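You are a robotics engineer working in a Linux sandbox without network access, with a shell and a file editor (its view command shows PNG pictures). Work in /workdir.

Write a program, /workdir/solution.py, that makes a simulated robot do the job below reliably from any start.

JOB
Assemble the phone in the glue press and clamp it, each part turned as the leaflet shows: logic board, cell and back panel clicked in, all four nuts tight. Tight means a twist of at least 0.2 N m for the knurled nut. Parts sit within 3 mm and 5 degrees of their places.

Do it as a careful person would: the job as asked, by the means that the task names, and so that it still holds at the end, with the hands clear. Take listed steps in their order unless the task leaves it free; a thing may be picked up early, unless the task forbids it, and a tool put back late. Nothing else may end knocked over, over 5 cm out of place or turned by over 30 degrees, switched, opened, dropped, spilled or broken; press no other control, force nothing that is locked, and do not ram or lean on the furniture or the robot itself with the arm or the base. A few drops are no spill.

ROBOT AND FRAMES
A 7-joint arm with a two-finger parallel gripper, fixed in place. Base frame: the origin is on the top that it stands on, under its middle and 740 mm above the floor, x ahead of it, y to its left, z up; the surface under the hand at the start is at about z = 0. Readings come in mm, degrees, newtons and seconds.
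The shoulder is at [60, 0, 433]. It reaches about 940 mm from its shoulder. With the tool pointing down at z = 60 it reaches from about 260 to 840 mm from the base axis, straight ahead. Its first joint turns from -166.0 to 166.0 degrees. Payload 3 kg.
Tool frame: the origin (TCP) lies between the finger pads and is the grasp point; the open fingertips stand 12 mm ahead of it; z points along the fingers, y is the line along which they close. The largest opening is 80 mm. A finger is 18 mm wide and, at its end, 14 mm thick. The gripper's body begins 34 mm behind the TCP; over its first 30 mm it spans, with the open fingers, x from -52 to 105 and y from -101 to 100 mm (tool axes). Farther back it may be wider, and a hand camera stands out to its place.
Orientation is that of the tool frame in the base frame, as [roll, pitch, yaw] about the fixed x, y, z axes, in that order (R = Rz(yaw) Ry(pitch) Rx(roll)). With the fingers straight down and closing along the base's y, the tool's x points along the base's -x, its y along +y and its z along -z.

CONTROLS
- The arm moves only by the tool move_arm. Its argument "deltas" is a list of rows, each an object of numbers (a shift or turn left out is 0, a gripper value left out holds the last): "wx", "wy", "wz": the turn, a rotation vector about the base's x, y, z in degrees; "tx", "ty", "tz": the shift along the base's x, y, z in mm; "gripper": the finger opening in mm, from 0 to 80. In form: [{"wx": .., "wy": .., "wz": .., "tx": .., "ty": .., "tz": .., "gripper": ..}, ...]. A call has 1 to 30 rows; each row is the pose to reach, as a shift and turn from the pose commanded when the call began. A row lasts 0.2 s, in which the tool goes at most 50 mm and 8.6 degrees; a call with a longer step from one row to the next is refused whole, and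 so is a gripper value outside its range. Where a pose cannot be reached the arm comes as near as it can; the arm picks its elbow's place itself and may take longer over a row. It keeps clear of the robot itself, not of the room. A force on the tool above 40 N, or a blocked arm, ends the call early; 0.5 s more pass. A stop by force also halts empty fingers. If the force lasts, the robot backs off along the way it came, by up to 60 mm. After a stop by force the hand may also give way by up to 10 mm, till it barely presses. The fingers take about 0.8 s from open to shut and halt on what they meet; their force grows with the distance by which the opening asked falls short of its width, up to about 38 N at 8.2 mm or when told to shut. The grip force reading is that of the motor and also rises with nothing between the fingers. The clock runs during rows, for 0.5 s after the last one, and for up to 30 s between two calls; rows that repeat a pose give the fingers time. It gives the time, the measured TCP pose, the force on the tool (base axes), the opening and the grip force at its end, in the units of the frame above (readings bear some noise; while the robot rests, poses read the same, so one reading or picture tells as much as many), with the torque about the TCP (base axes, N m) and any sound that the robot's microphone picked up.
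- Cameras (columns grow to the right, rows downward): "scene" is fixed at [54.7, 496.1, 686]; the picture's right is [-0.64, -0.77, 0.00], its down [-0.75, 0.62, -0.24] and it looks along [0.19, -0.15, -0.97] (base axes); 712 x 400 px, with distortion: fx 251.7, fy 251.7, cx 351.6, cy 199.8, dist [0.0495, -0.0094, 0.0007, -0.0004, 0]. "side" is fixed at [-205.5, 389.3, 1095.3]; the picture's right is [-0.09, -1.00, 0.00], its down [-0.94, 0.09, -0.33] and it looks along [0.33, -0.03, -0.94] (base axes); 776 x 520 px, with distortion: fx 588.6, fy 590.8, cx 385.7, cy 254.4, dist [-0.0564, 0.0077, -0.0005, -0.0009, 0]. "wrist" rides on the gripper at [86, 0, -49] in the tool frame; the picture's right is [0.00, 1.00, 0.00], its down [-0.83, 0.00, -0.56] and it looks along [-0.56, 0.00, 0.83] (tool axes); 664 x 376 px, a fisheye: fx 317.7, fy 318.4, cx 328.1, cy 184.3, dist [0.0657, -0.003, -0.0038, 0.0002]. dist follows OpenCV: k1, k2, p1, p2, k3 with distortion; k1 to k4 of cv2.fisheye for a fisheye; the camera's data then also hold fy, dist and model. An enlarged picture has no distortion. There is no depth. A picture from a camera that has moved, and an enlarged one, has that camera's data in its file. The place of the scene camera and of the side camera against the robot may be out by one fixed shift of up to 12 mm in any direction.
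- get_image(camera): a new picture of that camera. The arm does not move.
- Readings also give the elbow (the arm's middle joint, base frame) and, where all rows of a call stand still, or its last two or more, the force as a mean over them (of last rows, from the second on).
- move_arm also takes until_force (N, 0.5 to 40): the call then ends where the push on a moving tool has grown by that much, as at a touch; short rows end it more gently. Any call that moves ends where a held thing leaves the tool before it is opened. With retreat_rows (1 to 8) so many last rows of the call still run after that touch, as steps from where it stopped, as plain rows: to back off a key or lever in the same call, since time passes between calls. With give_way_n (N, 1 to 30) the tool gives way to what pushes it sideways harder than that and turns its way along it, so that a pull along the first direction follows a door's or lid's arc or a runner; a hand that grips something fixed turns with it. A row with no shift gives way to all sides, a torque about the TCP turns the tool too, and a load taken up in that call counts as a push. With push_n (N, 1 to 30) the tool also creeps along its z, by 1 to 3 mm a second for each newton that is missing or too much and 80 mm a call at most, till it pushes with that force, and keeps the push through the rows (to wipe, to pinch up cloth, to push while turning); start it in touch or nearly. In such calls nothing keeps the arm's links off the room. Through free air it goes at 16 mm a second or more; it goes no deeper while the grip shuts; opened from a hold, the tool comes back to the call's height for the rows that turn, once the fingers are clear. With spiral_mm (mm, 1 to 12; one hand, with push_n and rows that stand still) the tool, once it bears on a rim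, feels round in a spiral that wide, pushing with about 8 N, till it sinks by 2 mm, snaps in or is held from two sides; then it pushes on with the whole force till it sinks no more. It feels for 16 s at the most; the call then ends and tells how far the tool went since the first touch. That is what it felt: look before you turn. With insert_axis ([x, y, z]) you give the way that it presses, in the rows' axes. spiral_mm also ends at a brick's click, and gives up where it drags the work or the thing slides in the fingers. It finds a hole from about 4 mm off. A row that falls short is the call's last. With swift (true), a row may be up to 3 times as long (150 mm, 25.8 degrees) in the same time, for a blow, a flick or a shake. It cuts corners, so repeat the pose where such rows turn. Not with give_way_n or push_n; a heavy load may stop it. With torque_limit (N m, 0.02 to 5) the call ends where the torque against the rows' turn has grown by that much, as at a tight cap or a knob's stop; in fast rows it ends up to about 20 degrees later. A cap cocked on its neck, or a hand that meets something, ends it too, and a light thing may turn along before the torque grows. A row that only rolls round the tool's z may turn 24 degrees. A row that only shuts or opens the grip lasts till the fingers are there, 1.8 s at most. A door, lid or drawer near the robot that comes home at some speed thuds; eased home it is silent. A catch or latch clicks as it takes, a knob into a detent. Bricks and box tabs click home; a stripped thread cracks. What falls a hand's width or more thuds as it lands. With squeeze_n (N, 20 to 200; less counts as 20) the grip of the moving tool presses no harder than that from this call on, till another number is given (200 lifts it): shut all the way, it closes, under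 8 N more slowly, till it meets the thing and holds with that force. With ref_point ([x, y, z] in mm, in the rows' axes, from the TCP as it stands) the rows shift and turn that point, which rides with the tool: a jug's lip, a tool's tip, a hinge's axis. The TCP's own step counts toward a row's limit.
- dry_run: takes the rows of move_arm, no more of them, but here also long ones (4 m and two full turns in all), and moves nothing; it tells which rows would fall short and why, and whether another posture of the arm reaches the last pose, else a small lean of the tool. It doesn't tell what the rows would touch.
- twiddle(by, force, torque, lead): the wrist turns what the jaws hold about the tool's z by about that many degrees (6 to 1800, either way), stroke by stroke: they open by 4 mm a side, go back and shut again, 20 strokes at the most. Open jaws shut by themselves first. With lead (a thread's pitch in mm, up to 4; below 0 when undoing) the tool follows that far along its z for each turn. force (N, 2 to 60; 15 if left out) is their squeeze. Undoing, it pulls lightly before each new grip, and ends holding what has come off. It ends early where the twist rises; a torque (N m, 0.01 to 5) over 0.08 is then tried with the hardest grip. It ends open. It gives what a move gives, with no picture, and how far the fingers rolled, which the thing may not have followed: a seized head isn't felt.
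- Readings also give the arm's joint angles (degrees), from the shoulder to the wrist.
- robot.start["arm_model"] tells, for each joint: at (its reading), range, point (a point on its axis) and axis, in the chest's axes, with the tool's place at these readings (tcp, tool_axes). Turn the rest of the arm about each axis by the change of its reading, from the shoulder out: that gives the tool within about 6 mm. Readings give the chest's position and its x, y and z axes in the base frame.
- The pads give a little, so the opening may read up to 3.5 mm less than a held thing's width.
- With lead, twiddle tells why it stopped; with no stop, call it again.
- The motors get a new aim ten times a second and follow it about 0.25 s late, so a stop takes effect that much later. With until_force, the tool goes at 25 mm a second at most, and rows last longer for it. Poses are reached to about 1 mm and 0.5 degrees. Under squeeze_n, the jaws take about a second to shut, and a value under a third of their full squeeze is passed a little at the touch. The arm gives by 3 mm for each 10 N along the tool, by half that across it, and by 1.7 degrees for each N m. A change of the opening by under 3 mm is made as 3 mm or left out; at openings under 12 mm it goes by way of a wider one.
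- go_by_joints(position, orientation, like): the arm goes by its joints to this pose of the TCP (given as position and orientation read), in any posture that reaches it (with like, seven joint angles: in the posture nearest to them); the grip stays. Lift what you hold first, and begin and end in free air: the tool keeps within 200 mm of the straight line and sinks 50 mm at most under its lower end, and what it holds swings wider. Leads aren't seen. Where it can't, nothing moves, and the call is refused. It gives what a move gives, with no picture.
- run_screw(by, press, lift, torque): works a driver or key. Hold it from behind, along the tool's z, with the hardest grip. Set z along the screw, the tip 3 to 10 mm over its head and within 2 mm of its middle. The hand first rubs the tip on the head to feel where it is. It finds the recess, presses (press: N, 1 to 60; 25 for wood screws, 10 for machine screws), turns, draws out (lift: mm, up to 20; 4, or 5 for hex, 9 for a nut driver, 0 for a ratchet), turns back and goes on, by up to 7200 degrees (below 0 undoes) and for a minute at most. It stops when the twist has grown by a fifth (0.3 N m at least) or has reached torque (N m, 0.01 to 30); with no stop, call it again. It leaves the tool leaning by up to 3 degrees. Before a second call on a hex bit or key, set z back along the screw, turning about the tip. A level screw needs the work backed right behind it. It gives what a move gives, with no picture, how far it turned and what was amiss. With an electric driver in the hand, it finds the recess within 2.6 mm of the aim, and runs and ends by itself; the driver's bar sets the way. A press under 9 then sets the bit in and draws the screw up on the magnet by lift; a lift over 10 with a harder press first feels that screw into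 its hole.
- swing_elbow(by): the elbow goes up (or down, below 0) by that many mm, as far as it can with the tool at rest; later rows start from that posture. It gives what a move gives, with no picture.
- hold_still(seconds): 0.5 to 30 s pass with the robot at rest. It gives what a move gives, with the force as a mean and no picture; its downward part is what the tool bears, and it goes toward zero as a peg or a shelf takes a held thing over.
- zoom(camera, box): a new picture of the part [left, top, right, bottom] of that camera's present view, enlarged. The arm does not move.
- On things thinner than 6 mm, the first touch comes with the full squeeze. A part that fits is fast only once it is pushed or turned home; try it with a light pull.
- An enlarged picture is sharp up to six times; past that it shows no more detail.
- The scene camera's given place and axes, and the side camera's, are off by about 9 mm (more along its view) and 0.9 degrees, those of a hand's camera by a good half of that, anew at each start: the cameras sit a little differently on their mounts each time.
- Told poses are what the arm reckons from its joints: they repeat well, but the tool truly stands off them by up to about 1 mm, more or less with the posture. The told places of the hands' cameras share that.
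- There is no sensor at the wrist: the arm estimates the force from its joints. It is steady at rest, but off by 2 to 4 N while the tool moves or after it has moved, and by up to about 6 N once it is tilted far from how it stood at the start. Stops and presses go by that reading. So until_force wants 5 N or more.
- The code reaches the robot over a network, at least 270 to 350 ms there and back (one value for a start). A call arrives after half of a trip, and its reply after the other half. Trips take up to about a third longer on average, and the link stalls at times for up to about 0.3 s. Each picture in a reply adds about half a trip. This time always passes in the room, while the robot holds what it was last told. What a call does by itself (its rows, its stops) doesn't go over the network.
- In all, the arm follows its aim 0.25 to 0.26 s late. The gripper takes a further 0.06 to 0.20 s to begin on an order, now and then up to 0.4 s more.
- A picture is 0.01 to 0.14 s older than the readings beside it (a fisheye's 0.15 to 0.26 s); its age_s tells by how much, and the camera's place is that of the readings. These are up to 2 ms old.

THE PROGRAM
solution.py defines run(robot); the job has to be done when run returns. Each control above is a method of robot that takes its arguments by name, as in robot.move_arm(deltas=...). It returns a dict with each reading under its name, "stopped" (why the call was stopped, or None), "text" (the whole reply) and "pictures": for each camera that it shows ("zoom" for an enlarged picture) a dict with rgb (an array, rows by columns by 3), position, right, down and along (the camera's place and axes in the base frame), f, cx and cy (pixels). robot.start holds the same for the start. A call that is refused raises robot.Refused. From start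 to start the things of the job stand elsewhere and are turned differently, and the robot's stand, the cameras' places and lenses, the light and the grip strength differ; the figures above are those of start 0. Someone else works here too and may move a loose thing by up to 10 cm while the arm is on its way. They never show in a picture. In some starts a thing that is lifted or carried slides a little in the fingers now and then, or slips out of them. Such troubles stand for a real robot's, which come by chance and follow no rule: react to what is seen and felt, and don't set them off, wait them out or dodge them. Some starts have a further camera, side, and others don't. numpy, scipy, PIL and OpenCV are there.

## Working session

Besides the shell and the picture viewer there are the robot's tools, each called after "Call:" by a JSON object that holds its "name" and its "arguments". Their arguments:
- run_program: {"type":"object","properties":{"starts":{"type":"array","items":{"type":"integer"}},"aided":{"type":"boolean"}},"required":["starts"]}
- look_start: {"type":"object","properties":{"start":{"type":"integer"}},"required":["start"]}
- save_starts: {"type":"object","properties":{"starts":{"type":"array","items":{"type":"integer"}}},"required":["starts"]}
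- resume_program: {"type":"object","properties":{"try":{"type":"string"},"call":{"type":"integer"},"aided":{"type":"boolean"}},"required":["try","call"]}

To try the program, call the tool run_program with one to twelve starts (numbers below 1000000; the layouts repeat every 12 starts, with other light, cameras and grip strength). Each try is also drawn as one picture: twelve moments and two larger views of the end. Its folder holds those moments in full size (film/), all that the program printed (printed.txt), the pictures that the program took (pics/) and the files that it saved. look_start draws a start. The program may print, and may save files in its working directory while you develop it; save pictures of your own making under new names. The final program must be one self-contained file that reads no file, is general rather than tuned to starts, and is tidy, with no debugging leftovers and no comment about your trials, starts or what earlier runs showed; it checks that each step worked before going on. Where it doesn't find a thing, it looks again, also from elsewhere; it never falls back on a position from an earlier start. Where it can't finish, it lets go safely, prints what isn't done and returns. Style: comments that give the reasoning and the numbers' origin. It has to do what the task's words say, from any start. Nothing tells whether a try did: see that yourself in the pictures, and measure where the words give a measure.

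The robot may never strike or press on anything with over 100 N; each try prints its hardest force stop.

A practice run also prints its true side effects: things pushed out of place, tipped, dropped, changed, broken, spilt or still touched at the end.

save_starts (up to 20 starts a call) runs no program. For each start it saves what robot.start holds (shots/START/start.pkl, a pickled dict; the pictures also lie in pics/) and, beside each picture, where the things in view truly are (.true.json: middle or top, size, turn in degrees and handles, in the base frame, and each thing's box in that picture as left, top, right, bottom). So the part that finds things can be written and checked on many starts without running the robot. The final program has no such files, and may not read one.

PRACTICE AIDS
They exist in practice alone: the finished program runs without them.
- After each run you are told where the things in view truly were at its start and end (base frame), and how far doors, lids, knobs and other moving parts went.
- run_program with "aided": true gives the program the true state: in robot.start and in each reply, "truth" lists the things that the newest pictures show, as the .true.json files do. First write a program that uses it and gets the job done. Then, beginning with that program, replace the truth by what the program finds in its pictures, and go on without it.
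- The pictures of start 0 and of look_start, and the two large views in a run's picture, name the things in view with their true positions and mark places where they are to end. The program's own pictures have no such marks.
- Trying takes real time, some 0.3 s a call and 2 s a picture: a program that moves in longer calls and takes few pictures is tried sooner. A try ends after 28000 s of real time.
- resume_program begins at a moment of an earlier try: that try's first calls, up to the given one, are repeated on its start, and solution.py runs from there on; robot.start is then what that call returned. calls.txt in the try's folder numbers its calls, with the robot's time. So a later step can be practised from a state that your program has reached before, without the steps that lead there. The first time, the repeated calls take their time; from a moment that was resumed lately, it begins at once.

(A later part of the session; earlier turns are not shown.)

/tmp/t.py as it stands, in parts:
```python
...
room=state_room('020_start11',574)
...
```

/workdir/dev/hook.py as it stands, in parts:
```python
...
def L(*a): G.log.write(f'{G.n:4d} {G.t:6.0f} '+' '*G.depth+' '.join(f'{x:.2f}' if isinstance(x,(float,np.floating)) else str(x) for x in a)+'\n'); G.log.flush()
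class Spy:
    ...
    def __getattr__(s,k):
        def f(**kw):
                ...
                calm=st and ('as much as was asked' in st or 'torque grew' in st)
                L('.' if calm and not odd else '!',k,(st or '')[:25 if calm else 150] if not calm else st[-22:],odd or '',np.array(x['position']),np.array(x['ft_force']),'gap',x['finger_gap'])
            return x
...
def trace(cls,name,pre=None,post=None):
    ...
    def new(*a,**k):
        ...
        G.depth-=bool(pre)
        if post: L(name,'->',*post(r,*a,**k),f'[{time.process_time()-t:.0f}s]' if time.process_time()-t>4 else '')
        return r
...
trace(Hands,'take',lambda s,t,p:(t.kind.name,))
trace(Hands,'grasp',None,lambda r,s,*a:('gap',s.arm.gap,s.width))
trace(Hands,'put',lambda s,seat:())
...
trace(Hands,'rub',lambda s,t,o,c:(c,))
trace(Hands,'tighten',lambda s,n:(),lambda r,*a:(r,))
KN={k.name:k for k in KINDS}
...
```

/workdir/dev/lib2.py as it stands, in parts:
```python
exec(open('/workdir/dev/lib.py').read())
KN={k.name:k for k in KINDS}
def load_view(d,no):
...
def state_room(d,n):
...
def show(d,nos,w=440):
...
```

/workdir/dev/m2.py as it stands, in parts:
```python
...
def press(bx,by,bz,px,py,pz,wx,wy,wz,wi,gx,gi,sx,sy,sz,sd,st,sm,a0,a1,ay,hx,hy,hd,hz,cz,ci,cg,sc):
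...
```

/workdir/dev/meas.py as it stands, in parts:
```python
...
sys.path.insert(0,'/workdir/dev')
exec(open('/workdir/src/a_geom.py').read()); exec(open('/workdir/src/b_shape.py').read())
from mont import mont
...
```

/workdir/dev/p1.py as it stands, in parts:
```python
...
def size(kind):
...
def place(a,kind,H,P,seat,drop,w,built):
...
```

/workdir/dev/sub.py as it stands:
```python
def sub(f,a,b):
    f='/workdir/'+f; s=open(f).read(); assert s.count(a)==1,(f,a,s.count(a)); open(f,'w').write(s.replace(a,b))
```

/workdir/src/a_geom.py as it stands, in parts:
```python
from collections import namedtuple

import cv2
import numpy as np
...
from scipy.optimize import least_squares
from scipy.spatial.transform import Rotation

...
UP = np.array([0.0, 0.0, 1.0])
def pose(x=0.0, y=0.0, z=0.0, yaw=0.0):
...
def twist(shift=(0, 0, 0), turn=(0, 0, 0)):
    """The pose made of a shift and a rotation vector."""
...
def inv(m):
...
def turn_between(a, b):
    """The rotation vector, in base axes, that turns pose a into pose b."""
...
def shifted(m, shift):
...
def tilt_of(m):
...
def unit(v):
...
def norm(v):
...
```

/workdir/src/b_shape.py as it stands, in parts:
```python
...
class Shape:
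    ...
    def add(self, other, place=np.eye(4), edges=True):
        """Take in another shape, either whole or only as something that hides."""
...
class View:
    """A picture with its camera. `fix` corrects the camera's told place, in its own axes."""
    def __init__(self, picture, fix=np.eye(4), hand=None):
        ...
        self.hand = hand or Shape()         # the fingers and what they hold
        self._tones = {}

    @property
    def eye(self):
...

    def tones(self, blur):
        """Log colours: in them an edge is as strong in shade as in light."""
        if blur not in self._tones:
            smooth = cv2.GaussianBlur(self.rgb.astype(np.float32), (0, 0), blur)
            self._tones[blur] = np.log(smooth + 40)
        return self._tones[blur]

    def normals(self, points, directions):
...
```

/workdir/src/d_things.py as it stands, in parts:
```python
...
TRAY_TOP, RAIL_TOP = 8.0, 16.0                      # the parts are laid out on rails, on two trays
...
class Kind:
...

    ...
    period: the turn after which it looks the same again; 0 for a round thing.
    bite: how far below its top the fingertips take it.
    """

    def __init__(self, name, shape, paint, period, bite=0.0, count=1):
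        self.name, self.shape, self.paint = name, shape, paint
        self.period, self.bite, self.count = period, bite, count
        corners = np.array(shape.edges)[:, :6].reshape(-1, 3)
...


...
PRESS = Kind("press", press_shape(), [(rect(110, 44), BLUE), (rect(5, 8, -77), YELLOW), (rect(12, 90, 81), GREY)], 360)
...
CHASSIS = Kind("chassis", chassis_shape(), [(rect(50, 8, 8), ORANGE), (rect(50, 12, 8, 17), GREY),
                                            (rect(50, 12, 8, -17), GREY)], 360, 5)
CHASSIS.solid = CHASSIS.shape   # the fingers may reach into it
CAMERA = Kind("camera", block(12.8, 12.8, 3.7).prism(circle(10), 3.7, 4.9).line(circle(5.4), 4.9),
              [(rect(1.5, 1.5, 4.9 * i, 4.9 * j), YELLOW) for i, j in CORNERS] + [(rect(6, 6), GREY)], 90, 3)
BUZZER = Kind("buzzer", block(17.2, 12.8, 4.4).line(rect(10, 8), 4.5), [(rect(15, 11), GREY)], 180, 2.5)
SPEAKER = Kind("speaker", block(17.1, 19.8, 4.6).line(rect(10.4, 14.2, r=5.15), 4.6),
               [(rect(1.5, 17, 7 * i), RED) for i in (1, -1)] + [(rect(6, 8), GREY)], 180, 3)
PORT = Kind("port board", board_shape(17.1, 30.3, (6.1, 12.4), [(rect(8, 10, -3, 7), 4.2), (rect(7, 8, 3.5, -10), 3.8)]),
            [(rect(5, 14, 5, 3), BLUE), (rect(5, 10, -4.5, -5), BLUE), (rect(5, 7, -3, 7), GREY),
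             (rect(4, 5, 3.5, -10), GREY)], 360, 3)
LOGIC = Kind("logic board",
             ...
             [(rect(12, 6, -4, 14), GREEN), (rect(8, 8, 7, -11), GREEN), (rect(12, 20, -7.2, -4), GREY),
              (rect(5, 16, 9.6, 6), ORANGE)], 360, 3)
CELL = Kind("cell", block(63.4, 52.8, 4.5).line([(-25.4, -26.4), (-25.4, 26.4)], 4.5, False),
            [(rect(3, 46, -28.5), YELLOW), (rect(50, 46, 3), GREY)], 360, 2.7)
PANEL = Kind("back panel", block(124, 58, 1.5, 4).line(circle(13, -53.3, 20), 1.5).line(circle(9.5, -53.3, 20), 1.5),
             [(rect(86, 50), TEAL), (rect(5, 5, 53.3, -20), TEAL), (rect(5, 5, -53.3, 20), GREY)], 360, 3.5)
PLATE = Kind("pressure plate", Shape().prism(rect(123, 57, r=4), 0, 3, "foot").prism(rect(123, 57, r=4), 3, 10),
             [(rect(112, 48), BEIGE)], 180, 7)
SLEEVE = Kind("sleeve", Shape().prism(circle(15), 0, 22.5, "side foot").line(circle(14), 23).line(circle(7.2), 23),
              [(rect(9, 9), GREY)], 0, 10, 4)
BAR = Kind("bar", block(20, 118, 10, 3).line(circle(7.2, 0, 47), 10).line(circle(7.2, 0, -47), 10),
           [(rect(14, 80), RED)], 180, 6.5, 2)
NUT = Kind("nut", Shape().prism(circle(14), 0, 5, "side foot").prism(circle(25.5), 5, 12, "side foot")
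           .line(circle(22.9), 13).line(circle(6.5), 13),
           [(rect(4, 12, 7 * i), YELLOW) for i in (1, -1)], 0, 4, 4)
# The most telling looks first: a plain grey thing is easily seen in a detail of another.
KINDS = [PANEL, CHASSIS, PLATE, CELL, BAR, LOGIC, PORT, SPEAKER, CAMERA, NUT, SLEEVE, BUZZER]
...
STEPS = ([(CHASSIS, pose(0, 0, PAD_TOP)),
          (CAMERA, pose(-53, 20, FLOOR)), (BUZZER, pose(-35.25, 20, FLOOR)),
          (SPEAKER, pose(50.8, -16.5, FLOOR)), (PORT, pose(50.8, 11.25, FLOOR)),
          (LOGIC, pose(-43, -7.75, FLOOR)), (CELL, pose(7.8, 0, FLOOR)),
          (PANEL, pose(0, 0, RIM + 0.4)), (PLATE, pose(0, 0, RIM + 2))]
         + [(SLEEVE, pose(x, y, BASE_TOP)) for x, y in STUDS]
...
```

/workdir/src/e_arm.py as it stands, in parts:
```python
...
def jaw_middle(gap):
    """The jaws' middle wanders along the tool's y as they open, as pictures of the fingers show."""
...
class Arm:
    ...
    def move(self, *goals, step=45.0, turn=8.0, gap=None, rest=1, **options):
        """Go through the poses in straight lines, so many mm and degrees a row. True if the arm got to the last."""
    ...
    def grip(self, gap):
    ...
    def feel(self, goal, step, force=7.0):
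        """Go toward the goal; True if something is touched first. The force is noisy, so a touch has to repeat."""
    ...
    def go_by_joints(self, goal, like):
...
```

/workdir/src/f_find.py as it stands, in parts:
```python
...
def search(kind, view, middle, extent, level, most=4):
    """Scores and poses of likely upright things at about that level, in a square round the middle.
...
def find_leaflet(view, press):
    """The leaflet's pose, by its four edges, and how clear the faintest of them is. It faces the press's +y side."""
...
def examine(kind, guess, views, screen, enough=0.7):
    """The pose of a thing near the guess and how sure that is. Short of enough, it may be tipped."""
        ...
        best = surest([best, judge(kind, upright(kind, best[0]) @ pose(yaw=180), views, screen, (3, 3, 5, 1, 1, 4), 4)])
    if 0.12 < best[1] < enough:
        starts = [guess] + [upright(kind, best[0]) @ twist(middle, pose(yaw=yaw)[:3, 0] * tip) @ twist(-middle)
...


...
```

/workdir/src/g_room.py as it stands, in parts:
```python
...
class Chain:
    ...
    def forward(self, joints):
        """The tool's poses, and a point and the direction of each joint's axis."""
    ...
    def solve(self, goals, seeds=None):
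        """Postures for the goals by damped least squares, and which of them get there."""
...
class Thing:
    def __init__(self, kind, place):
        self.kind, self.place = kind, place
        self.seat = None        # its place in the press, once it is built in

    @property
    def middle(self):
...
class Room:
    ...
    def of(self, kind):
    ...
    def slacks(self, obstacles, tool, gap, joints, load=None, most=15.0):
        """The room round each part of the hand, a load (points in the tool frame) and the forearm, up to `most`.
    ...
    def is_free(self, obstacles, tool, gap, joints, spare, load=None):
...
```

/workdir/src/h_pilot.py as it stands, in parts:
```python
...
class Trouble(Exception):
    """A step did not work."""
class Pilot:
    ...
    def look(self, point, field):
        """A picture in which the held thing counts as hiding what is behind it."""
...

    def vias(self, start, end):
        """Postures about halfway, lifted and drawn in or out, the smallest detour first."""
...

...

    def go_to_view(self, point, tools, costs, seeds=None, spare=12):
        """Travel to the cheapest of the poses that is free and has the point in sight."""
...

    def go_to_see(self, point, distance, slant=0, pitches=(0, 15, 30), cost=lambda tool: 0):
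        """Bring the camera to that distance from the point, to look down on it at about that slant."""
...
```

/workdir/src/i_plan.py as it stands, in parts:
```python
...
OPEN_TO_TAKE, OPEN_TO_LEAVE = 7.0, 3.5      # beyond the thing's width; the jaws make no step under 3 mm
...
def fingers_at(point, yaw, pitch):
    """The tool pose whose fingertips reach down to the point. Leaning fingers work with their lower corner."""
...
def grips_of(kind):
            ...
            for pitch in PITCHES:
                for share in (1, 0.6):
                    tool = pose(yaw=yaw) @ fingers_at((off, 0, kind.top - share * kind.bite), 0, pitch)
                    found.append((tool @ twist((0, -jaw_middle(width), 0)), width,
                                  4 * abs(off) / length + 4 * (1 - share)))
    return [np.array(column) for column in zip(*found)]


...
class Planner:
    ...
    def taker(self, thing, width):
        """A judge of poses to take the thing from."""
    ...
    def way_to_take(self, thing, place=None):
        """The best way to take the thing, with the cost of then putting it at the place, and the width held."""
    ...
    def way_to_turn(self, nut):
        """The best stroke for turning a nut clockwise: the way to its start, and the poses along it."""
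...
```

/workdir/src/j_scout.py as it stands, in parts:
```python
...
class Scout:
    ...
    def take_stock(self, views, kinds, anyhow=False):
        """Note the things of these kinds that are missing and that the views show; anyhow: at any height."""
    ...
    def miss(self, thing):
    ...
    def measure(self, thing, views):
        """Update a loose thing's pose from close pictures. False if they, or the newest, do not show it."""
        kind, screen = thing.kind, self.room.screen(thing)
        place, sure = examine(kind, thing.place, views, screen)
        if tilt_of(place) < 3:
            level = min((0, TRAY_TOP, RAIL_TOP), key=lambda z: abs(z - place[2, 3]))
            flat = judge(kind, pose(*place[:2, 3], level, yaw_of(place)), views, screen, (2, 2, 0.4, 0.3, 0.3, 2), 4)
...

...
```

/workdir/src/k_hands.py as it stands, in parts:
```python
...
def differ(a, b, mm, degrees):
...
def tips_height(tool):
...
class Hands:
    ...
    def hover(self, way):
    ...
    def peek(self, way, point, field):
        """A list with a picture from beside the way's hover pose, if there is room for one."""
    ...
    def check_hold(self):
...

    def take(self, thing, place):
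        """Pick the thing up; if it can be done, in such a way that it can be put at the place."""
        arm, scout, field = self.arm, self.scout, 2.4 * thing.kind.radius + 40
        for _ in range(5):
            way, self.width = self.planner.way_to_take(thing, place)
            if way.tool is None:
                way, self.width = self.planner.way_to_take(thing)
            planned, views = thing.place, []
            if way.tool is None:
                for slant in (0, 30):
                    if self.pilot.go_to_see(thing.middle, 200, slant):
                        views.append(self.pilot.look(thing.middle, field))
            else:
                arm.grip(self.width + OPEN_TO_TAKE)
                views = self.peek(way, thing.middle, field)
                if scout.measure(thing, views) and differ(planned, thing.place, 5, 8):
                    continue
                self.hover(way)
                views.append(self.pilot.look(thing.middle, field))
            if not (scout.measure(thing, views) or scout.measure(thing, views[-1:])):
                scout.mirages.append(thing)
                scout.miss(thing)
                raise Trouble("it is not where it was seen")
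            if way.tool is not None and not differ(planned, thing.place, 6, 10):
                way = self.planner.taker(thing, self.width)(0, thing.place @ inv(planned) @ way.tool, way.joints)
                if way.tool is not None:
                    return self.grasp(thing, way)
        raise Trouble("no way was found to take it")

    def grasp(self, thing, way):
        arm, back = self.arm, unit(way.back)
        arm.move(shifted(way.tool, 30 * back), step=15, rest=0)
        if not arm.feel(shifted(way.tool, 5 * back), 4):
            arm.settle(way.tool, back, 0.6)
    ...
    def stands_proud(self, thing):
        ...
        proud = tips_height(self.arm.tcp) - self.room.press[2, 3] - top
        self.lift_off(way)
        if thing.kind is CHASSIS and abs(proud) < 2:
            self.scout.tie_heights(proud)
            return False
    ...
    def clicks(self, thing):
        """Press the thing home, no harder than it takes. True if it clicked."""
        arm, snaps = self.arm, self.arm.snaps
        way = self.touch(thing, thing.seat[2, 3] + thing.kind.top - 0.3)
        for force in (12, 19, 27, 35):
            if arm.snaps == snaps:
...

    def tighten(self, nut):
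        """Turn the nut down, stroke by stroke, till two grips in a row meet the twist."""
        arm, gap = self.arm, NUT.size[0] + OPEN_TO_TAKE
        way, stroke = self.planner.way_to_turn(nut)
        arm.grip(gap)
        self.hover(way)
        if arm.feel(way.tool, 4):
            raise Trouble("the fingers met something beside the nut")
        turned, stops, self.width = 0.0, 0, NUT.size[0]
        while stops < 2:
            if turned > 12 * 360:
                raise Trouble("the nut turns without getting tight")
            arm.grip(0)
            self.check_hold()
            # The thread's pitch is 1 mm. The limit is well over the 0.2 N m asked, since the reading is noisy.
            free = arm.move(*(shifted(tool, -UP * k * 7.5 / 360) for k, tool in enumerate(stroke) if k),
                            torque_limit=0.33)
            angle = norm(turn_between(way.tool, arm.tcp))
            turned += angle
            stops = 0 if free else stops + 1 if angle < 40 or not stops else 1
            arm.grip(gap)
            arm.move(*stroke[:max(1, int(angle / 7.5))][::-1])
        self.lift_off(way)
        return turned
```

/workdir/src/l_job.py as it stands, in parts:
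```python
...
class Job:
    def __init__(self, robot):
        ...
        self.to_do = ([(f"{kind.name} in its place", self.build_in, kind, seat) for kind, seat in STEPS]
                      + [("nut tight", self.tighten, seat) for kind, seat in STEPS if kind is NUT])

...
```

```bash
cd /workdir
cat > /tmp/e.py <<'E'
exec(open('dev/sub.py').read())
sub('src/a_geom.py','from scipy.spatial.transform','from scipy.sparse.csgraph import dijkstra\nfrom scipy.spatial.transform')
s=open('src/h_pilot.py').read()
a=s.index('    def vias('); b=s.index('    def go_to_view(')
s=s[:a]+'''    def waypoints(self, start, end):
        """Postures along the way from one to another, but lifted and drawn in or out."""
        seeds = np.linspace(start, end, 5)
        along = self.chain.forward(seeds)[0]
        tools, height = [], along[[0, -1], 2, 3].max()
        for tool in along:
            out = np.r_[tool[:2, 3] - self.chain.shoulder[:2], 0]
            tools += [shifted(tool, unit(out) * (r - norm(out)) + UP * (height + lift - tool[2, 3]))
                      for r in (norm(out), 0.8 * norm(out), 320, 420) for lift in (10, 60, 130, 220, 320)]
        joints, there = self.chain.solve(tools, np.repeat(seeds, len(tools) // len(seeds), 0))
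        return joints[there]

    def route(self, start, end, clear):
        """The postures to stop at on the shortest way whose legs are clear. A leg is checked once it is wanted."""
        if clear(start, end):
            return [end]
        stops = np.array([start, end] + [q for q in self.waypoints(start, end) if clear(q, q)])
        places = self.chain.forward(stops)[0][:, :3, 3]
        lengths = np.linalg.norm(places[:, None] - places, axis=2) + np.abs(stops[:, None] - stops).max(2) + 100
        checked = set()
        while True:
            left, onward = dijkstra(lengths, indices=1, return_predecessors=True)
            if np.isinf(left[0]):
                return []
            path = [0]
            while path[-1] != 1:
                a, b = path[-1], onward[path[-1]]
                if (a, b) not in checked and not clear(stops[a], stops[b]):
                    lengths[a, b] = lengths[b, a] = np.inf
                    break
                checked.add((a, b))
                path.append(b)
            else:
                return list(stops[path[1:]])

    def travel(self, goal, joints):
        """Go to the pose, in that posture, round all that is known to be in the way."""
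        arm, obstacles, load, refused = self.arm, self.room.obstacles(self.held), self.load, []

        def clear(a, b):
            share = np.linspace(0, 1, int(np.abs(b - a).max() / 2) + 1 + (a is not b))[:, None]
            postures = a + (b - a) * share
            tools = self.chain.forward(postures)[0]
            path = tools[:, :3, 3]
            # go_by_joints refuses to stray by 200 mm or to sink by 50. Low down, a moved thing may stand anywhere.
            stray = np.linalg.norm(path - path[0] - (path[-1] - path[0]) * share, axis=1).max()
            lower_end = min(path[0, 2], path[-1, 2])
            return (stray < 170 and path[:, 2].min() > max(lower_end - 40, min(lower_end, 90) - 6)
                    and not any(np.allclose(np.r_[a, b], leg, atol=1) for leg in refused)
                    and all(self.room.is_free(obstacles, tools[k], arm.gap, postures[k], spare, load)
                            for k in self.dice.permutation(len(tools))))

        for _ in range(5):
            spare = min(min(self.room.slacks(obstacles, t, arm.gap, q, load, 9))
                        for t, q in ((arm.tcp, arm.joints), (goal, joints))) - 1.5
            route = self.route(arm.joints, joints, clear)
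            for stop in route:
                leg = np.r_[arm.joints, stop]
                if not arm.go_by_joints(goal if stop is route[-1] else self.chain.forward(stop[None])[0][0], stop):
                    if arm.reply["stopped"]:
                        raise Trouble("stopped on the way: " + arm.reply["stopped"])
                    refused.append(leg)
                    break
            else:
                return bool(route)
        return False

'''+s[b:]
open('src/h_pilot.py','w').write(s)

# bites
sub('src/d_things.py','    bite: how far below its top the fingertips take it.','    bites: how far below its top the fingertips may take it, the best first. A board is taken under its chips.')
sub('src/d_things.py','period, bite=0.0, count=1)','period, bites=(), count=1)')
sub('src/d_things.py','self.period, self.bite, self.count = period, bite, count','self.period, self.bites, self.count = period, bites, count')
for a,b in [('GREY)], 360, 5)','GREY)], 360, (5, 3))'),('GREY)], 90, 3)','GREY)], 90, (3.5, 2.5))'),('GREY)], 180, 2.5)','GREY)], 180, (2.8, 1.8))'),
  ('GREY)], 180, 3)','GREY)], 180, (3, 2))'),('GREY)], 360, 3)','GREY)], 360, (4.1, 3.6))'),('ORANGE)], 360, 3)','ORANGE)], 360, (4.2, 3.7))'),
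  ('GREY)], 360, 2.7)','GREY)], 360, (2.8, 1.8))'),('GREY)], 360, 3.5)','GREY)], 360, (3.5, 2, 0.9))'),('BEIGE)], 180, 7)','BEIGE)], 180, (7, 4))'),
  ('GREY)], 0, 10, 4)','GREY)], 0, (10, 6), 4)'),('RED)], 180, 6.5, 2)','RED)], 180, (6.5, 4), 2)'),('(1, -1)], 0, 4, 4)','(1, -1)], 0, (4.5, 3), 4)')]: sub('src/d_things.py',a,b)
sub('src/i_plan.py','''                for share in (1, 0.6):
                    tool = pose(yaw=yaw) @ fingers_at((off, 0, kind.top - share * kind.bite), 0, pitch)
                    found.append((tool @ twist((0, -jaw_middle(width), 0)), width,
                                  4 * abs(off) / length + 4 * (1 - share)))''','''                for rank, bite in enumerate(kind.bites):
                    tool = pose(yaw=yaw) @ fingers_at((off, 0, kind.top - bite), 0, pitch)
                    found.append((tool @ twist((0, -jaw_middle(width), 0)), width,
                                  4 * abs(off) / length + 1.6 * rank ** 3))''')
# tipped things
sub('src/f_find.py','    if 0.12 < best[1] < enough:','    if 0.12 < best[1] < enough or tilt_of(guess) > 5:')
sub('src/j_scout.py','place, sure = examine(kind, thing.place, views, screen)\n        if tilt_of(place) < 3:\n            level = min((0, TRAY_TOP, RAIL_TOP), key=lambda z: abs(z - place[2, 3]))',
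 'place, sure = examine(kind, thing.place, views, screen, 0.7 if kind.period else 0.83)\n        if tilt_of(place) < 3:\n            level = min(self.room.press[2, 3] + np.array([0, TRAY_TOP, RAIL_TOP]), key=lambda z: abs(z - place[2, 3]))')
s=open('src/k_hands.py').read()
a=s.index('    def take('); b=s.index('    def grasp(')
s=s[:a]+'''    def take(self, thing, place):
        """Pick the thing up; if it can be done, in such a way that it can be put at the place."""
        field, views = 2.4 * thing.kind.radius + 40, []
        for _ in range(5):
            way, self.width = self.planner.way_to_take(thing, place)
            if way.tool is None:
                way, self.width = self.planner.way_to_take(thing)
            planned = thing.place
            if way.tool is None:
                for slant in (0, 30):
                    if self.pilot.go_to_see(thing.middle, 200, slant):
                        views.append(self.pilot.look(thing.middle, field))
            else:
                self.arm.grip(self.width + OPEN_TO_TAKE)
                views += self.peek(way, thing.middle, field)
                if self.scout.measure(thing, views[-2:]) and differ(planned, thing.place, 6, 10):
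                    continue
                self.hover(way)
                views.append(self.pilot.look(thing.middle, field))
            if not self.scout.measure(thing, views[-3:]):
                # It may have been moved between the pictures.
                views, planned = views[-1:], np.eye(4)
                if not self.scout.measure(thing, views):
                    self.scout.mirages.append(thing)
                    self.scout.miss(thing)
                    raise Trouble("it is not where it was seen")
            if way.tool is not None and not differ(planned, thing.place, 6, 10):
                way = self.planner.taker(thing, self.width)(0, thing.place @ inv(planned) @ way.tool, way.joints)
                if way.tool is not None:
                    return self.grasp(thing, way)
        raise Trouble("no way was found to take it")

'''+s[b:]
a=s.index('    def tighten(')
s=s[:a]+'''    def tighten(self, nut):
        """Turn the nut down, stroke by stroke, till three grips in a row meet the twist at once."""
        arm, gap = self.arm, NUT.size[0] + OPEN_TO_TAKE
        way, stroke = self.planner.way_to_turn(nut)
        arm.grip(gap)
        self.hover(way)
        if arm.feel(way.tool, 4):
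            raise Trouble("the fingers met something beside the nut")
        turned, stops, self.width = 0.0, 0, NUT.size[0]
        while stops < 3:
            if turned > 11 * 360:
                raise Trouble("the nut turns without getting tight")
            arm.grip(0)
            self.check_hold()
            # The thread's pitch is 1 mm. The reading is noisy, so the limit is well over the 0.2 N m asked;
            # but once the thread's 6.2 turns are used up, it must be one at which a weak grip does not slip.
            free = arm.move(*(shifted(tool, -UP * k * 7.5 / 360) for k, tool in enumerate(stroke) if k),
                            torque_limit=0.33 if nut.turned + turned < 7.5 * 360 else 0.23)
            angle = norm(turn_between(way.tool, arm.tcp))
            turned += angle
            stops = 0 if free else stops + 1 if angle < 40 else 1
            arm.grip(gap)
            arm.move(*stroke[:max(1, int(angle / 7.5)):3][::-1], turn=24, swift=True)
        nut.turned += turned
        self.lift_off(way)
        return turned
'''
open('src/k_hands.py','w').write(s)
sub('src/g_room.py','''        self.seat = None        # its place in the press, once it is built in
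''','''        self.seat = None        # its place in the press, once it is built in
        self.turned = 0.0       # degrees, of a nut on its stud
''')
sub('src/k_hands.py','''        """Press the thing home, no harder than it takes. True if it clicked."""
        arm, snaps = self.arm, self.arm.snaps
        way = self.touch(thing, thing.seat[2, 3] + thing.kind.top - 0.3)
''','''        """Press the thing home, no harder than it takes. True if it clicks, or is found to be down already."""
        arm, snaps, top = self.arm, self.arm.snaps, thing.seat[2, 3] + thing.kind.top
        way = self.touch(thing, top - 0.3)
''')
sub('src/k_hands.py','''        self.lift_off(way)
        return arm.snaps > snaps
''','''        proud = tips_height(arm.tcp) - self.room.press[2, 3] - top
        self.lift_off(way)
        return arm.snaps > snaps or proud < 0.6         # it rests 1.4 mm high till it clicks
''')
sub('src/l_job.py','''+ [("nut tight", self.tighten, seat) for kind, seat in STEPS if kind is NUT])''','''+ [("nut tight", self.tighten, seat) for kind, seat in STEPS if kind is NUT] * 2)     # then once more''')
sub('dev/hook.py',"np.array(x['ft_force']),'gap',x['finger_gap'])","np.array(x['ft_force']),'gap',x['finger_gap'],*(('tq',x['wrist_torque'],x['grasp_force']) if 'torque_limit' in kw else ()))")
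sub('dev/hook.py',"('gap',s.arm.gap,s.width))","('gap',s.arm.gap,s.width,s.arm.reply['grasp_force']))")
sub('dev/hook.py',"KN={k.name","trace(Pilot,'route',None,lambda r,s,a,b,c:(len(r),a.round(),b.round()) if len(r)>2 or not r else None)\nKN={k.name")
sub('dev/hook.py',"        if post: L(name,'->',*post(r,*a,**k),","        said=post and post(r,*a,**k)\n        if said is not None: L(name,'->',*said,")
E
python3 /tmp/e.py && time python3 /tmp/t.py 2>&1 | head -9; cat dev/build.py dev/t9.py
```

```text
[ -49.14   29.56   -0.38  144.94   -0.93    4.62 -113.61] [ 344.7 -332.4   87.2 -179.3   -0.6 -114.9]
[  -0.41   -0.33   20.94 -179.93   -0.01   20.18]
[ 14.35  33.55   0.   139.42   0.01   6.97  79.13]
[np.float64(9.0), np.float64(9.0), np.float64(9.0), np.float64(9.0), np.float64(9.0), np.float64(9.0), np.float64(9.0), np.float64(9.0)]
go [ 344.65 -332.41  227.89 -179.3    -0.6  -114.9 ] [ -49.18    3.97   -0.26  150.04   -0.57   25.1  -114.  ]
go [ 355.87 -195.66  227.89 -179.29    0.08 -147.37] [-33.25  -7.38  -0.31 164.88  -0.67  21.83 -65.53]
go [506.08 114.43  97.89 179.93   0.01 115.24] [ 14.35  29.07   0.   141.13   0.01   9.73  79.13]
True
[np.float64(9.0), np.float64(9.0), np.float64(9.0), np.float64(9.0), np.float64(9.0), np.float64(9.0), np.float64(9.0), np.float64(9.0)]
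import glob,sys
src=[open(f).read().rstrip('\n') for f in sorted(glob.glob('/workdir/src/*.py'))]
txt=src[0]
for s in src[1:]: txt+='\n\n\n'+s.lstrip('\n')
for f in sys.argv[1:]: txt+='\n\n\n'+open(f).read()
open('/workdir/solution.py','w').write(txt.rstrip('\n')+'\n')
compile(txt,'s','exec')
exec(open('/workdir/dev/lib.py').read())
for n in map(int,sys.argv[1:]):
    room=mkroom(n); pl=Planner(room); t=time.time(); line=''
    for kind,seat in STEPS:
        th=next(x for x in room.things if x.kind is kind and x.seat is None); G=room.press@seat
        way,w=pl.way_to_take(th,G)
        if way.tool is None:
            way,w=pl.way_to_take(th); line+=f' {kind.name[:4]}:NONE({way.cost:.0f})'
        else:
            H=inv(way.tool)@th.place; p=pl.way_to_put(th,H,w,[G]); g=inv(H)
            line+=f' {kind.name[:4]}:{way.cost:.0f}'+(f'p{180-tilt_of(g):.0f}' if tilt_of(g)<179 else '')+(f'd{p.drop:.0f}' if p.drop else '')
        th.place=G; th.seat=seat
    print(n,round(time.time()-t),line,flush=True)
real	0m2.792s
user	0m1.861s
sys	0m0.170s
```

```bash
cd /workdir && cat > /tmp/e.py <<'E'
exec(open('dev/sub.py').read())
sub('src/k_hands.py','''        turned, stops, self.width = 0.0, 0, NUT.size[0]
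        while stops < 3:
            if turned > 11 * 360:
''','''        before, stops, self.width = nut.turned, 0, NUT.size[0]
        while stops < 3:
            if nut.turned > before + 11 * 360:
''')
sub('src/k_hands.py','nut.turned + turned <','nut.turned <')
sub('src/k_hands.py','            turned += angle\n','            nut.turned += angle\n')
sub('src/k_hands.py','''        nut.turned += turned
        self.lift_off(way)
        return turned
''','''        self.lift_off(way)
''')
sub('dev/hook.py',"lambda s,n:(),lambda r,*a:(r,))","lambda s,n:(),lambda r,s,n:(n.turned,))")
E
python3 /tmp/e.py && python3 dev/build.py dev/hook.py && df -h /workdir | tail -1 && free -g | head -2 && du -sh runs/020_start10
```

```text
/dev/vda        252G  2.8G   79G   4% /
               total        used        free      shared  buff/cache   available
Mem:               3           0           3           0           0           3
131M	runs/020_start10
```

Call:
{"name": "run_program", "arguments": {"starts": [0,1,2,3,4,5,6,7,8,9], "aided": true}}

```text
start 0: the program did not end by itself; ended at 60 s after 34 calls; force stops 0; side effects: none; picture: runs/021_start0/film.png
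truly, at the start (base frame, mm): phone chassis middle [252.0, 654.0, 20.0], turned -77.0 degrees; rear camera middle [97.0, 659.0, 18.0], turned -77.0 degrees; buzzer motor middle [111.0, 600.0, 18.0], turned -77.0 degrees; ringer speaker middle [151.0, 671.0, 18.0], turned -77.0 degrees; port board middle [169.0, 614.0, 18.0], turned -77.0 degrees; pressure plate middle [351.0, 190.0, 21.0], turned -90.0 degrees; clamp bar middle [228.0, 230.0, 21.0], turned -90.0 degrees; clamp bar middle [228.0, 160.0, 21.0], turned -90.0 degrees; stop sleeve middle [326.0, -76.0, 12.0], turned 137.0 degrees; stop sleeve middle [296.0, 285.0, 12.0], turned 148.0 degrees; stop sleeve middle [299.0, 123.0, 20.0], turned 136.0 degrees; stop sleeve middle [65.0, 328.0, 12.0], turned 145.0 degrees; logic board middle [86.0, 728.0, 18.0], turned -77.0 degrees; pouch cell middle [79.0, 803.0, 18.0], turned -77.0 degrees; back panel middle [216.0, 809.0, 17.0], turned -77.0 degrees; knurled nut middle [51.0, 241.0, 7.0], turned 12.0 degrees
truly, at the end (base frame, mm): phone chassis middle [252.0, 654.0, 20.0], turned -77.0 degrees; rear camera middle [97.0, 659.0, 18.0], turned -77.0 degrees; buzzer motor middle [111.0, 600.0, 18.0], turned -77.0 degrees; ringer speaker middle [151.0, 671.0, 18.0], turned -77.0 degrees; port board middle [169.0, 614.0, 18.0], turned -77.0 degrees; pressure plate middle [351.0, 190.0, 21.0], turned -90.0 degrees; clamp bar middle [228.0, 230.0, 21.0], turned -90.0 degrees; clamp bar middle [228.0, 160.0, 21.0], turned -90.0 degrees; stop sleeve middle [326.0, -76.0, 12.0], turned 137.0 degrees; stop sleeve middle [296.0, 285.0, 12.0], turned 148.0 degrees; stop sleeve middle [299.0, 123.0, 20.0], turned 136.0 degrees; stop sleeve middle [65.0, 328.0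, 12.0], turned 145.0 degrees; logic board middle [86.0, 728.0, 18.0], turned -77.0 degrees; pouch cell middle [79.0, 803.0, 18.0], turned -77.0 degrees; back panel middle [216.0, 809.0, 17.0], turned -77.0 degrees; knurled nut middle [51.0, 241.0, 7.0], turned 12.0 degrees

start 1: the simulator could not run this start; take another

start 2: the program did not end by itself; ended at 70 s after 34 calls; force stops 0; side effects: none; picture: runs/021_start2/film.png
truly, at the start (base frame, mm): phone chassis middle [652.0, -318.0, 20.0], turned -174.0 degrees; rear camera middle [675.0, -165.0, 18.0], turned -174.0 degrees; buzzer motor middle [616.0, -171.0, 18.0], turned -174.0 degrees; ringer speaker middle [681.0, -219.0, 18.0], turned -174.0 degrees; port board middle [622.0, -231.0, 18.0], turned -174.0 degrees; pressure plate middle [240.0, -351.0, 21.0], turned 180.0 degrees; clamp bar middle [280.0, -228.0, 21.0], turned 180.0 degrees; clamp bar middle [210.0, -228.0, 21.0], turned 180.0 degrees; stop sleeve middle [391.0, -130.0, 12.0], turned 85.0 degrees; stop sleeve middle [113.0, -368.0, 20.0], turned 128.0 degrees; stop sleeve middle [384.0, -80.0, 12.0], turned 74.0 degrees; stop sleeve middle [193.0, -539.0, 12.0], turned -15.0 degrees; logic board middle [745.0, -162.0, 18.0], turned -174.0 degrees; pouch cell middle [821.0, -164.0, 18.0], turned -174.0 degrees; back panel middle [811.0, -301.0, 17.0], turned -174.0 degrees; knurled nut middle [211.0, -423.0, 7.0], turned 32.0 degrees
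truly, at the end (base frame, mm): phone chassis middle [652.0, -318.0, 20.0], turned -174.0 degrees; rear camera middle [675.0, -165.0, 18.0], turned -174.0 degrees; buzzer motor middle [616.0, -171.0, 18.0], turned -174.0 degrees; ringer speaker middle [681.0, -219.0, 18.0], turned -174.0 degrees; port board middle [622.0, -231.0, 18.0], turned -174.0 degrees; pressure plate middle [240.0, -351.0, 21.0], turned 180.0 degrees; clamp bar middle [280.0, -228.0, 21.0], turned 180.0 degrees; clamp bar middle [210.0, -228.0, 21.0], turned 180.0 degrees; stop sleeve middle [391.0, -130.0, 12.0], turned 85.0 degrees; stop sleeve middle [113.0, -368.0, 20.0], turned 128.0 degrees; stop sleeve middle [384.0, -80.0, 12.0], turned 74.0 degrees; stop sleeve middle [193.0, -539.0, 12.0], turned -15.0 degrees; logic board middle [745.0, -162.0, 18.0], turned -174.0 degrees; pouch cell middle [821.0, -164.0, 18.0], turned -174.0 degrees; back panel middle [811.0, -301.0, 17.0], turned -174.0 degrees; knurled nut middle [211.0, -423.0, 7.0], turned 32.0 degrees

start 3: the simulator could not run this start; take another

start 4: the simulator could not run this start; take another

start 5: the simulator could not run this start; take another

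start 6: the simulator could not run this start; take another

start 7: the simulator could not run this start; take another

start 8: the simulator could not run this start; take another

start 9: the program did not end by itself; ended at 64 s after 34 calls; force stops 0; side effects: none; picture: runs/021_start9/film.png
truly, at the start (base frame, mm): phone chassis middle [713.0, -267.0, 20.0], turned -166.0 degrees; rear camera middle [716.0, -112.0, 18.0], turned -166.0 degrees; buzzer motor middle [658.0, -126.0, 18.0], turned -166.0 degrees; ringer speaker middle [729.0, -165.0, 18.0], turned -166.0 degrees; port board middle [672.0, -184.0, 18.0], turned -166.0 degrees; pressure plate middle [240.0, -351.0, 21.0], turned 180.0 degrees; clamp bar middle [280.0, -228.0, 21.0], turned 180.0 degrees; clamp bar middle [210.0, -228.0, 21.0], turned 180.0 degrees; stop sleeve middle [466.0, -385.0, 12.0], turned -150.0 degrees; stop sleeve middle [495.0, -83.0, 12.0], turned 56.0 degrees; stop sleeve middle [-36.0, -203.0, 12.0], turned 164.0 degrees; stop sleeve middle [515.0, -350.0, 12.0], turned -122.0 degrees; logic board middle [785.0, -100.0, 18.0], turned -166.0 degrees; pouch cell middle [860.0, -92.0, 18.0], turned -166.0 degrees; back panel middle [868.0, -229.0, 17.0], turned -166.0 degrees; knurled nut middle [18.0, -520.0, 7.0], turned -76.0 degrees
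truly, at the end (base frame, mm): phone chassis middle [713.0, -267.0, 20.0], turned -166.0 degrees; rear camera middle [716.0, -112.0, 18.0], turned -166.0 degrees; buzzer motor middle [658.0, -126.0, 18.0], turned -166.0 degrees; ringer speaker middle [729.0, -165.0, 18.0], turned -166.0 degrees; port board middle [672.0, -184.0, 18.0], turned -166.0 degrees; pressure plate middle [240.0, -351.0, 21.0], turned 180.0 degrees; clamp bar middle [280.0, -228.0, 21.0], turned 180.0 degrees; clamp bar middle [210.0, -228.0, 21.0], turned 180.0 degrees; stop sleeve middle [466.0, -385.0, 12.0], turned -150.0 degrees; stop sleeve middle [495.0, -83.0, 12.0], turned 56.0 degrees; stop sleeve middle [-36.0, -203.0, 12.0], turned 164.0 degrees; stop sleeve middle [515.0, -350.0, 12.0], turned -122.0 degrees; logic board middle [785.0, -100.0, 18.0], turned -166.0 degrees; pouch cell middle [860.0, -92.0, 18.0], turned -166.0 degrees; back panel middle [868.0, -229.0, 17.0], turned -166.0 degrees; knurled nut middle [18.0, -520.0, 7.0], turned -76.0 degrees
```

```bash
cd /workdir; dmesg 2>/dev/null | tail -5 | cut -c1-200; ps aux --sort=-rss | head -5 | cut -c1-200; free -m; cat runs/021_start0/log.txt | cut -c1-150; cat runs/021_start0/printed.txt | tail -5
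```

```text
USER       PID %CPU %MEM    VSZ   RSS TTY      STAT START   TIME COMMAND
root         1  0.4  0.3  66912 14116 ?        S<Ll 02:05   0:59 /process_api --firecracker-init --addr 0.0.0.0:2024 --max-ws-buffer-size 32768 --block-local-connections --log-vsock-port 5002 --contro
agent    18162 25.0  0.1   7112  4232 ?        R    05:27   0:00 ps aux --sort=-rss
agent    18164  0.0  0.0   7696  3372 ?        S    05:27   0:00 cut -c1-200
               total        used        free      shared  buff/cache   available
Mem:            3984         307        3744          13         113        3677
Swap:              0           0           0
  14     32 calibrate_camera -> [ 6.9  -3.03  1.19 -0.05 -0.39 -0.46] [231.2  399.98   0.03   0.     0.   -90.06] sup[0.96, 0.91, 0.93]/5 sure 0.00 
```

```bash
cd /workdir && cat > /tmp/t.py <<'E'
exec(open('/workdir/dev/lib2.py').read())
import resource
def rss(): return resource.getrusage(resource.RUSAGE_SELF).ru_maxrss//1024
print('base',rss())
d='020_start10'; room=state_room(d,35); st=pickle.load(open(f'runs/{d}/state35.pkl','rb')); V=[load_view(d,n) for n in st['overview']]
old=room.things; room.things=[]
class P: pass
p=P(); p.arm=None; p.room=room
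s0=load('/workdir/shots/10/start.pkl'); t=time.time()
for pic in s0['pictures'].values(): search(PRESS,View(pic),(300,0),1800,0,2)
print('hints',rss(),time.time()-t); t=time.time()
find_leaflet(V[0],room.press); print('leaflet',rss(),time.time()-t); t=time.time()
Scout(p).take_stock(V,KINDS); print('stock',rss(),time.time()-t,[sorted(v._tones) for v in V[:2]])
print([round(norm(a.place[:3,3]-b.place[:3,3]),1) for a,b in zip(old,room.things)])
t=time.time(); Planner(room).way_to_take(room.of(NUT)[0],room.press@STEPS[-1][1]); print('plan',rss(),time.time()-t)
E
OMP_NUM_THREADS=1 python3 /tmp/t.py
```

```text
base 94
hints 143 1.2676630020141602
leaflet 172 4.022485017776489
stock 653 65.57331991195679 [[np.float64(0.6), 0.8, np.float64(0.9), 1.4, np.float64(1.5), np.float64(2.2), np.float64(2.4), 2.5], [np.float64(0.6), 0.8, np.float64(0.9), 1.4, np.float64(1.5), np.float64(2.2), np.float64(2.4), np.float64(2.5)]]
[0.0, 0.0, 0.0, 0.0, 0.0, 0.0, 0.0, 0.0, 0.0, 0.0, 0.0, 0.0, 0.0, 0.0, 0.0, 0.0, 0.0, 0.0, 0.0]
plan 653 0.32974934577941895
```

```bash
cd /workdir && cat > /tmp/e.py <<'E'
exec(open('dev/sub.py').read())
sub('src/a_geom.py','from collections import namedtuple\n','from collections import namedtuple\nfrom functools import lru_cache\n')
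sub('src/b_shape.py','        self._tones = {}\n','')
sub('src/b_shape.py','''    def tones(self, blur):
        """Log colours: in them an edge is as strong in shade as in light."""
        if blur not in self._tones:
            smooth = cv2.GaussianBlur(self.rgb.astype(np.float32), (0, 0), blur)
            self._tones[blur] = np.log(smooth + 40)
        return self._tones[blur]
''','''    @lru_cache(maxsize=10)
    def tones(self, blur):
        """Log colours: in them an edge is as strong in shade as in light."""
        return np.log(cv2.GaussianBlur(self.rgb.astype(np.float32), (0, 0), blur) + 40)
''')
E
python3 /tmp/e.py; sed -i 's/^Scout(p).take_stock(V,KINDS); .*/import cProfile,pstats; cProfile.run("Scout(p).take_stock(V,KINDS)","\/tmp\/prof"); print(rss(),time.time()-t); pstats.Stats("\/tmp\/prof").sort_stats("tottime").print_stats(12)/' /tmp/t.py; OMP_NUM_THREADS=1 python3 /tmp/t.py | cut -c1-170
```

```text
base 94
hints 150 1.441035270690918
leaflet 190 5.758673191070557
281 65.38563394546509
Fri Dec 25 05:30:43 2026    /tmp/prof

         2272914 function calls (2272904 primitive calls) in 65.368 seconds

   Ordered by: internal time
   List reduced from 246 to 12 due to restriction <12>

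   ncalls  tottime  percall  cumtime  percall filename:lineno(function)
     7693   21.368    0.003   21.368    0.003 {built-in method scipy.fft._pocketfft.pypocketfft.c2c}
      120    7.964    0.066   55.526    0.463 /workdir/src/f_find.py:66(search)
   101879    5.407    0.000    5.407    0.000 {method 'reduce' of 'numpy.ufunc' objects}
    24898    4.492    0.000   10.859    0.000 /workdir/src/b_shape.py:163(project)
    35665    3.358    0.000    3.382    0.000 /workdir/src/a_geom.py:38(apply)
      542    1.940    0.004    1.940    0.004 {GaussianBlur}
      622    1.733    0.003    1.790    0.003 /workdir/src/f_find.py:6(chroma)
     5057    1.518    0.000    1.518    0.000 {remap}
      311    1.288    0.004    1.339    0.004 /workdir/src/f_find.py:12(likeness)
    38670    1.021    0.000    1.021    0.000 {method 'conj' of 'numpy.ndarray' objects}
       84    1.015    0.012    9.116    0.109 /workdir/src/c_fit.py:1(descend)


[0.0, 0.0, 0.0, 0.0, 0.0, 0.0, 0.0, 0.0, 0.0, 0.0, 0.0, 0.0, 0.0, 0.0, 0.0, 0.0, 0.0, 0.0, 0.0]
plan 281 0.2617025375366211
```

```bash
cd /workdir; rm -rf runs/021_*; python3 dev/build.py dev/hook.py; (while true; do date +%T; free -m | sed -n 2p; uptime; sleep 120; done > /tmp/mon.txt 2>&1 &) 
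```

```text
(no output)
```

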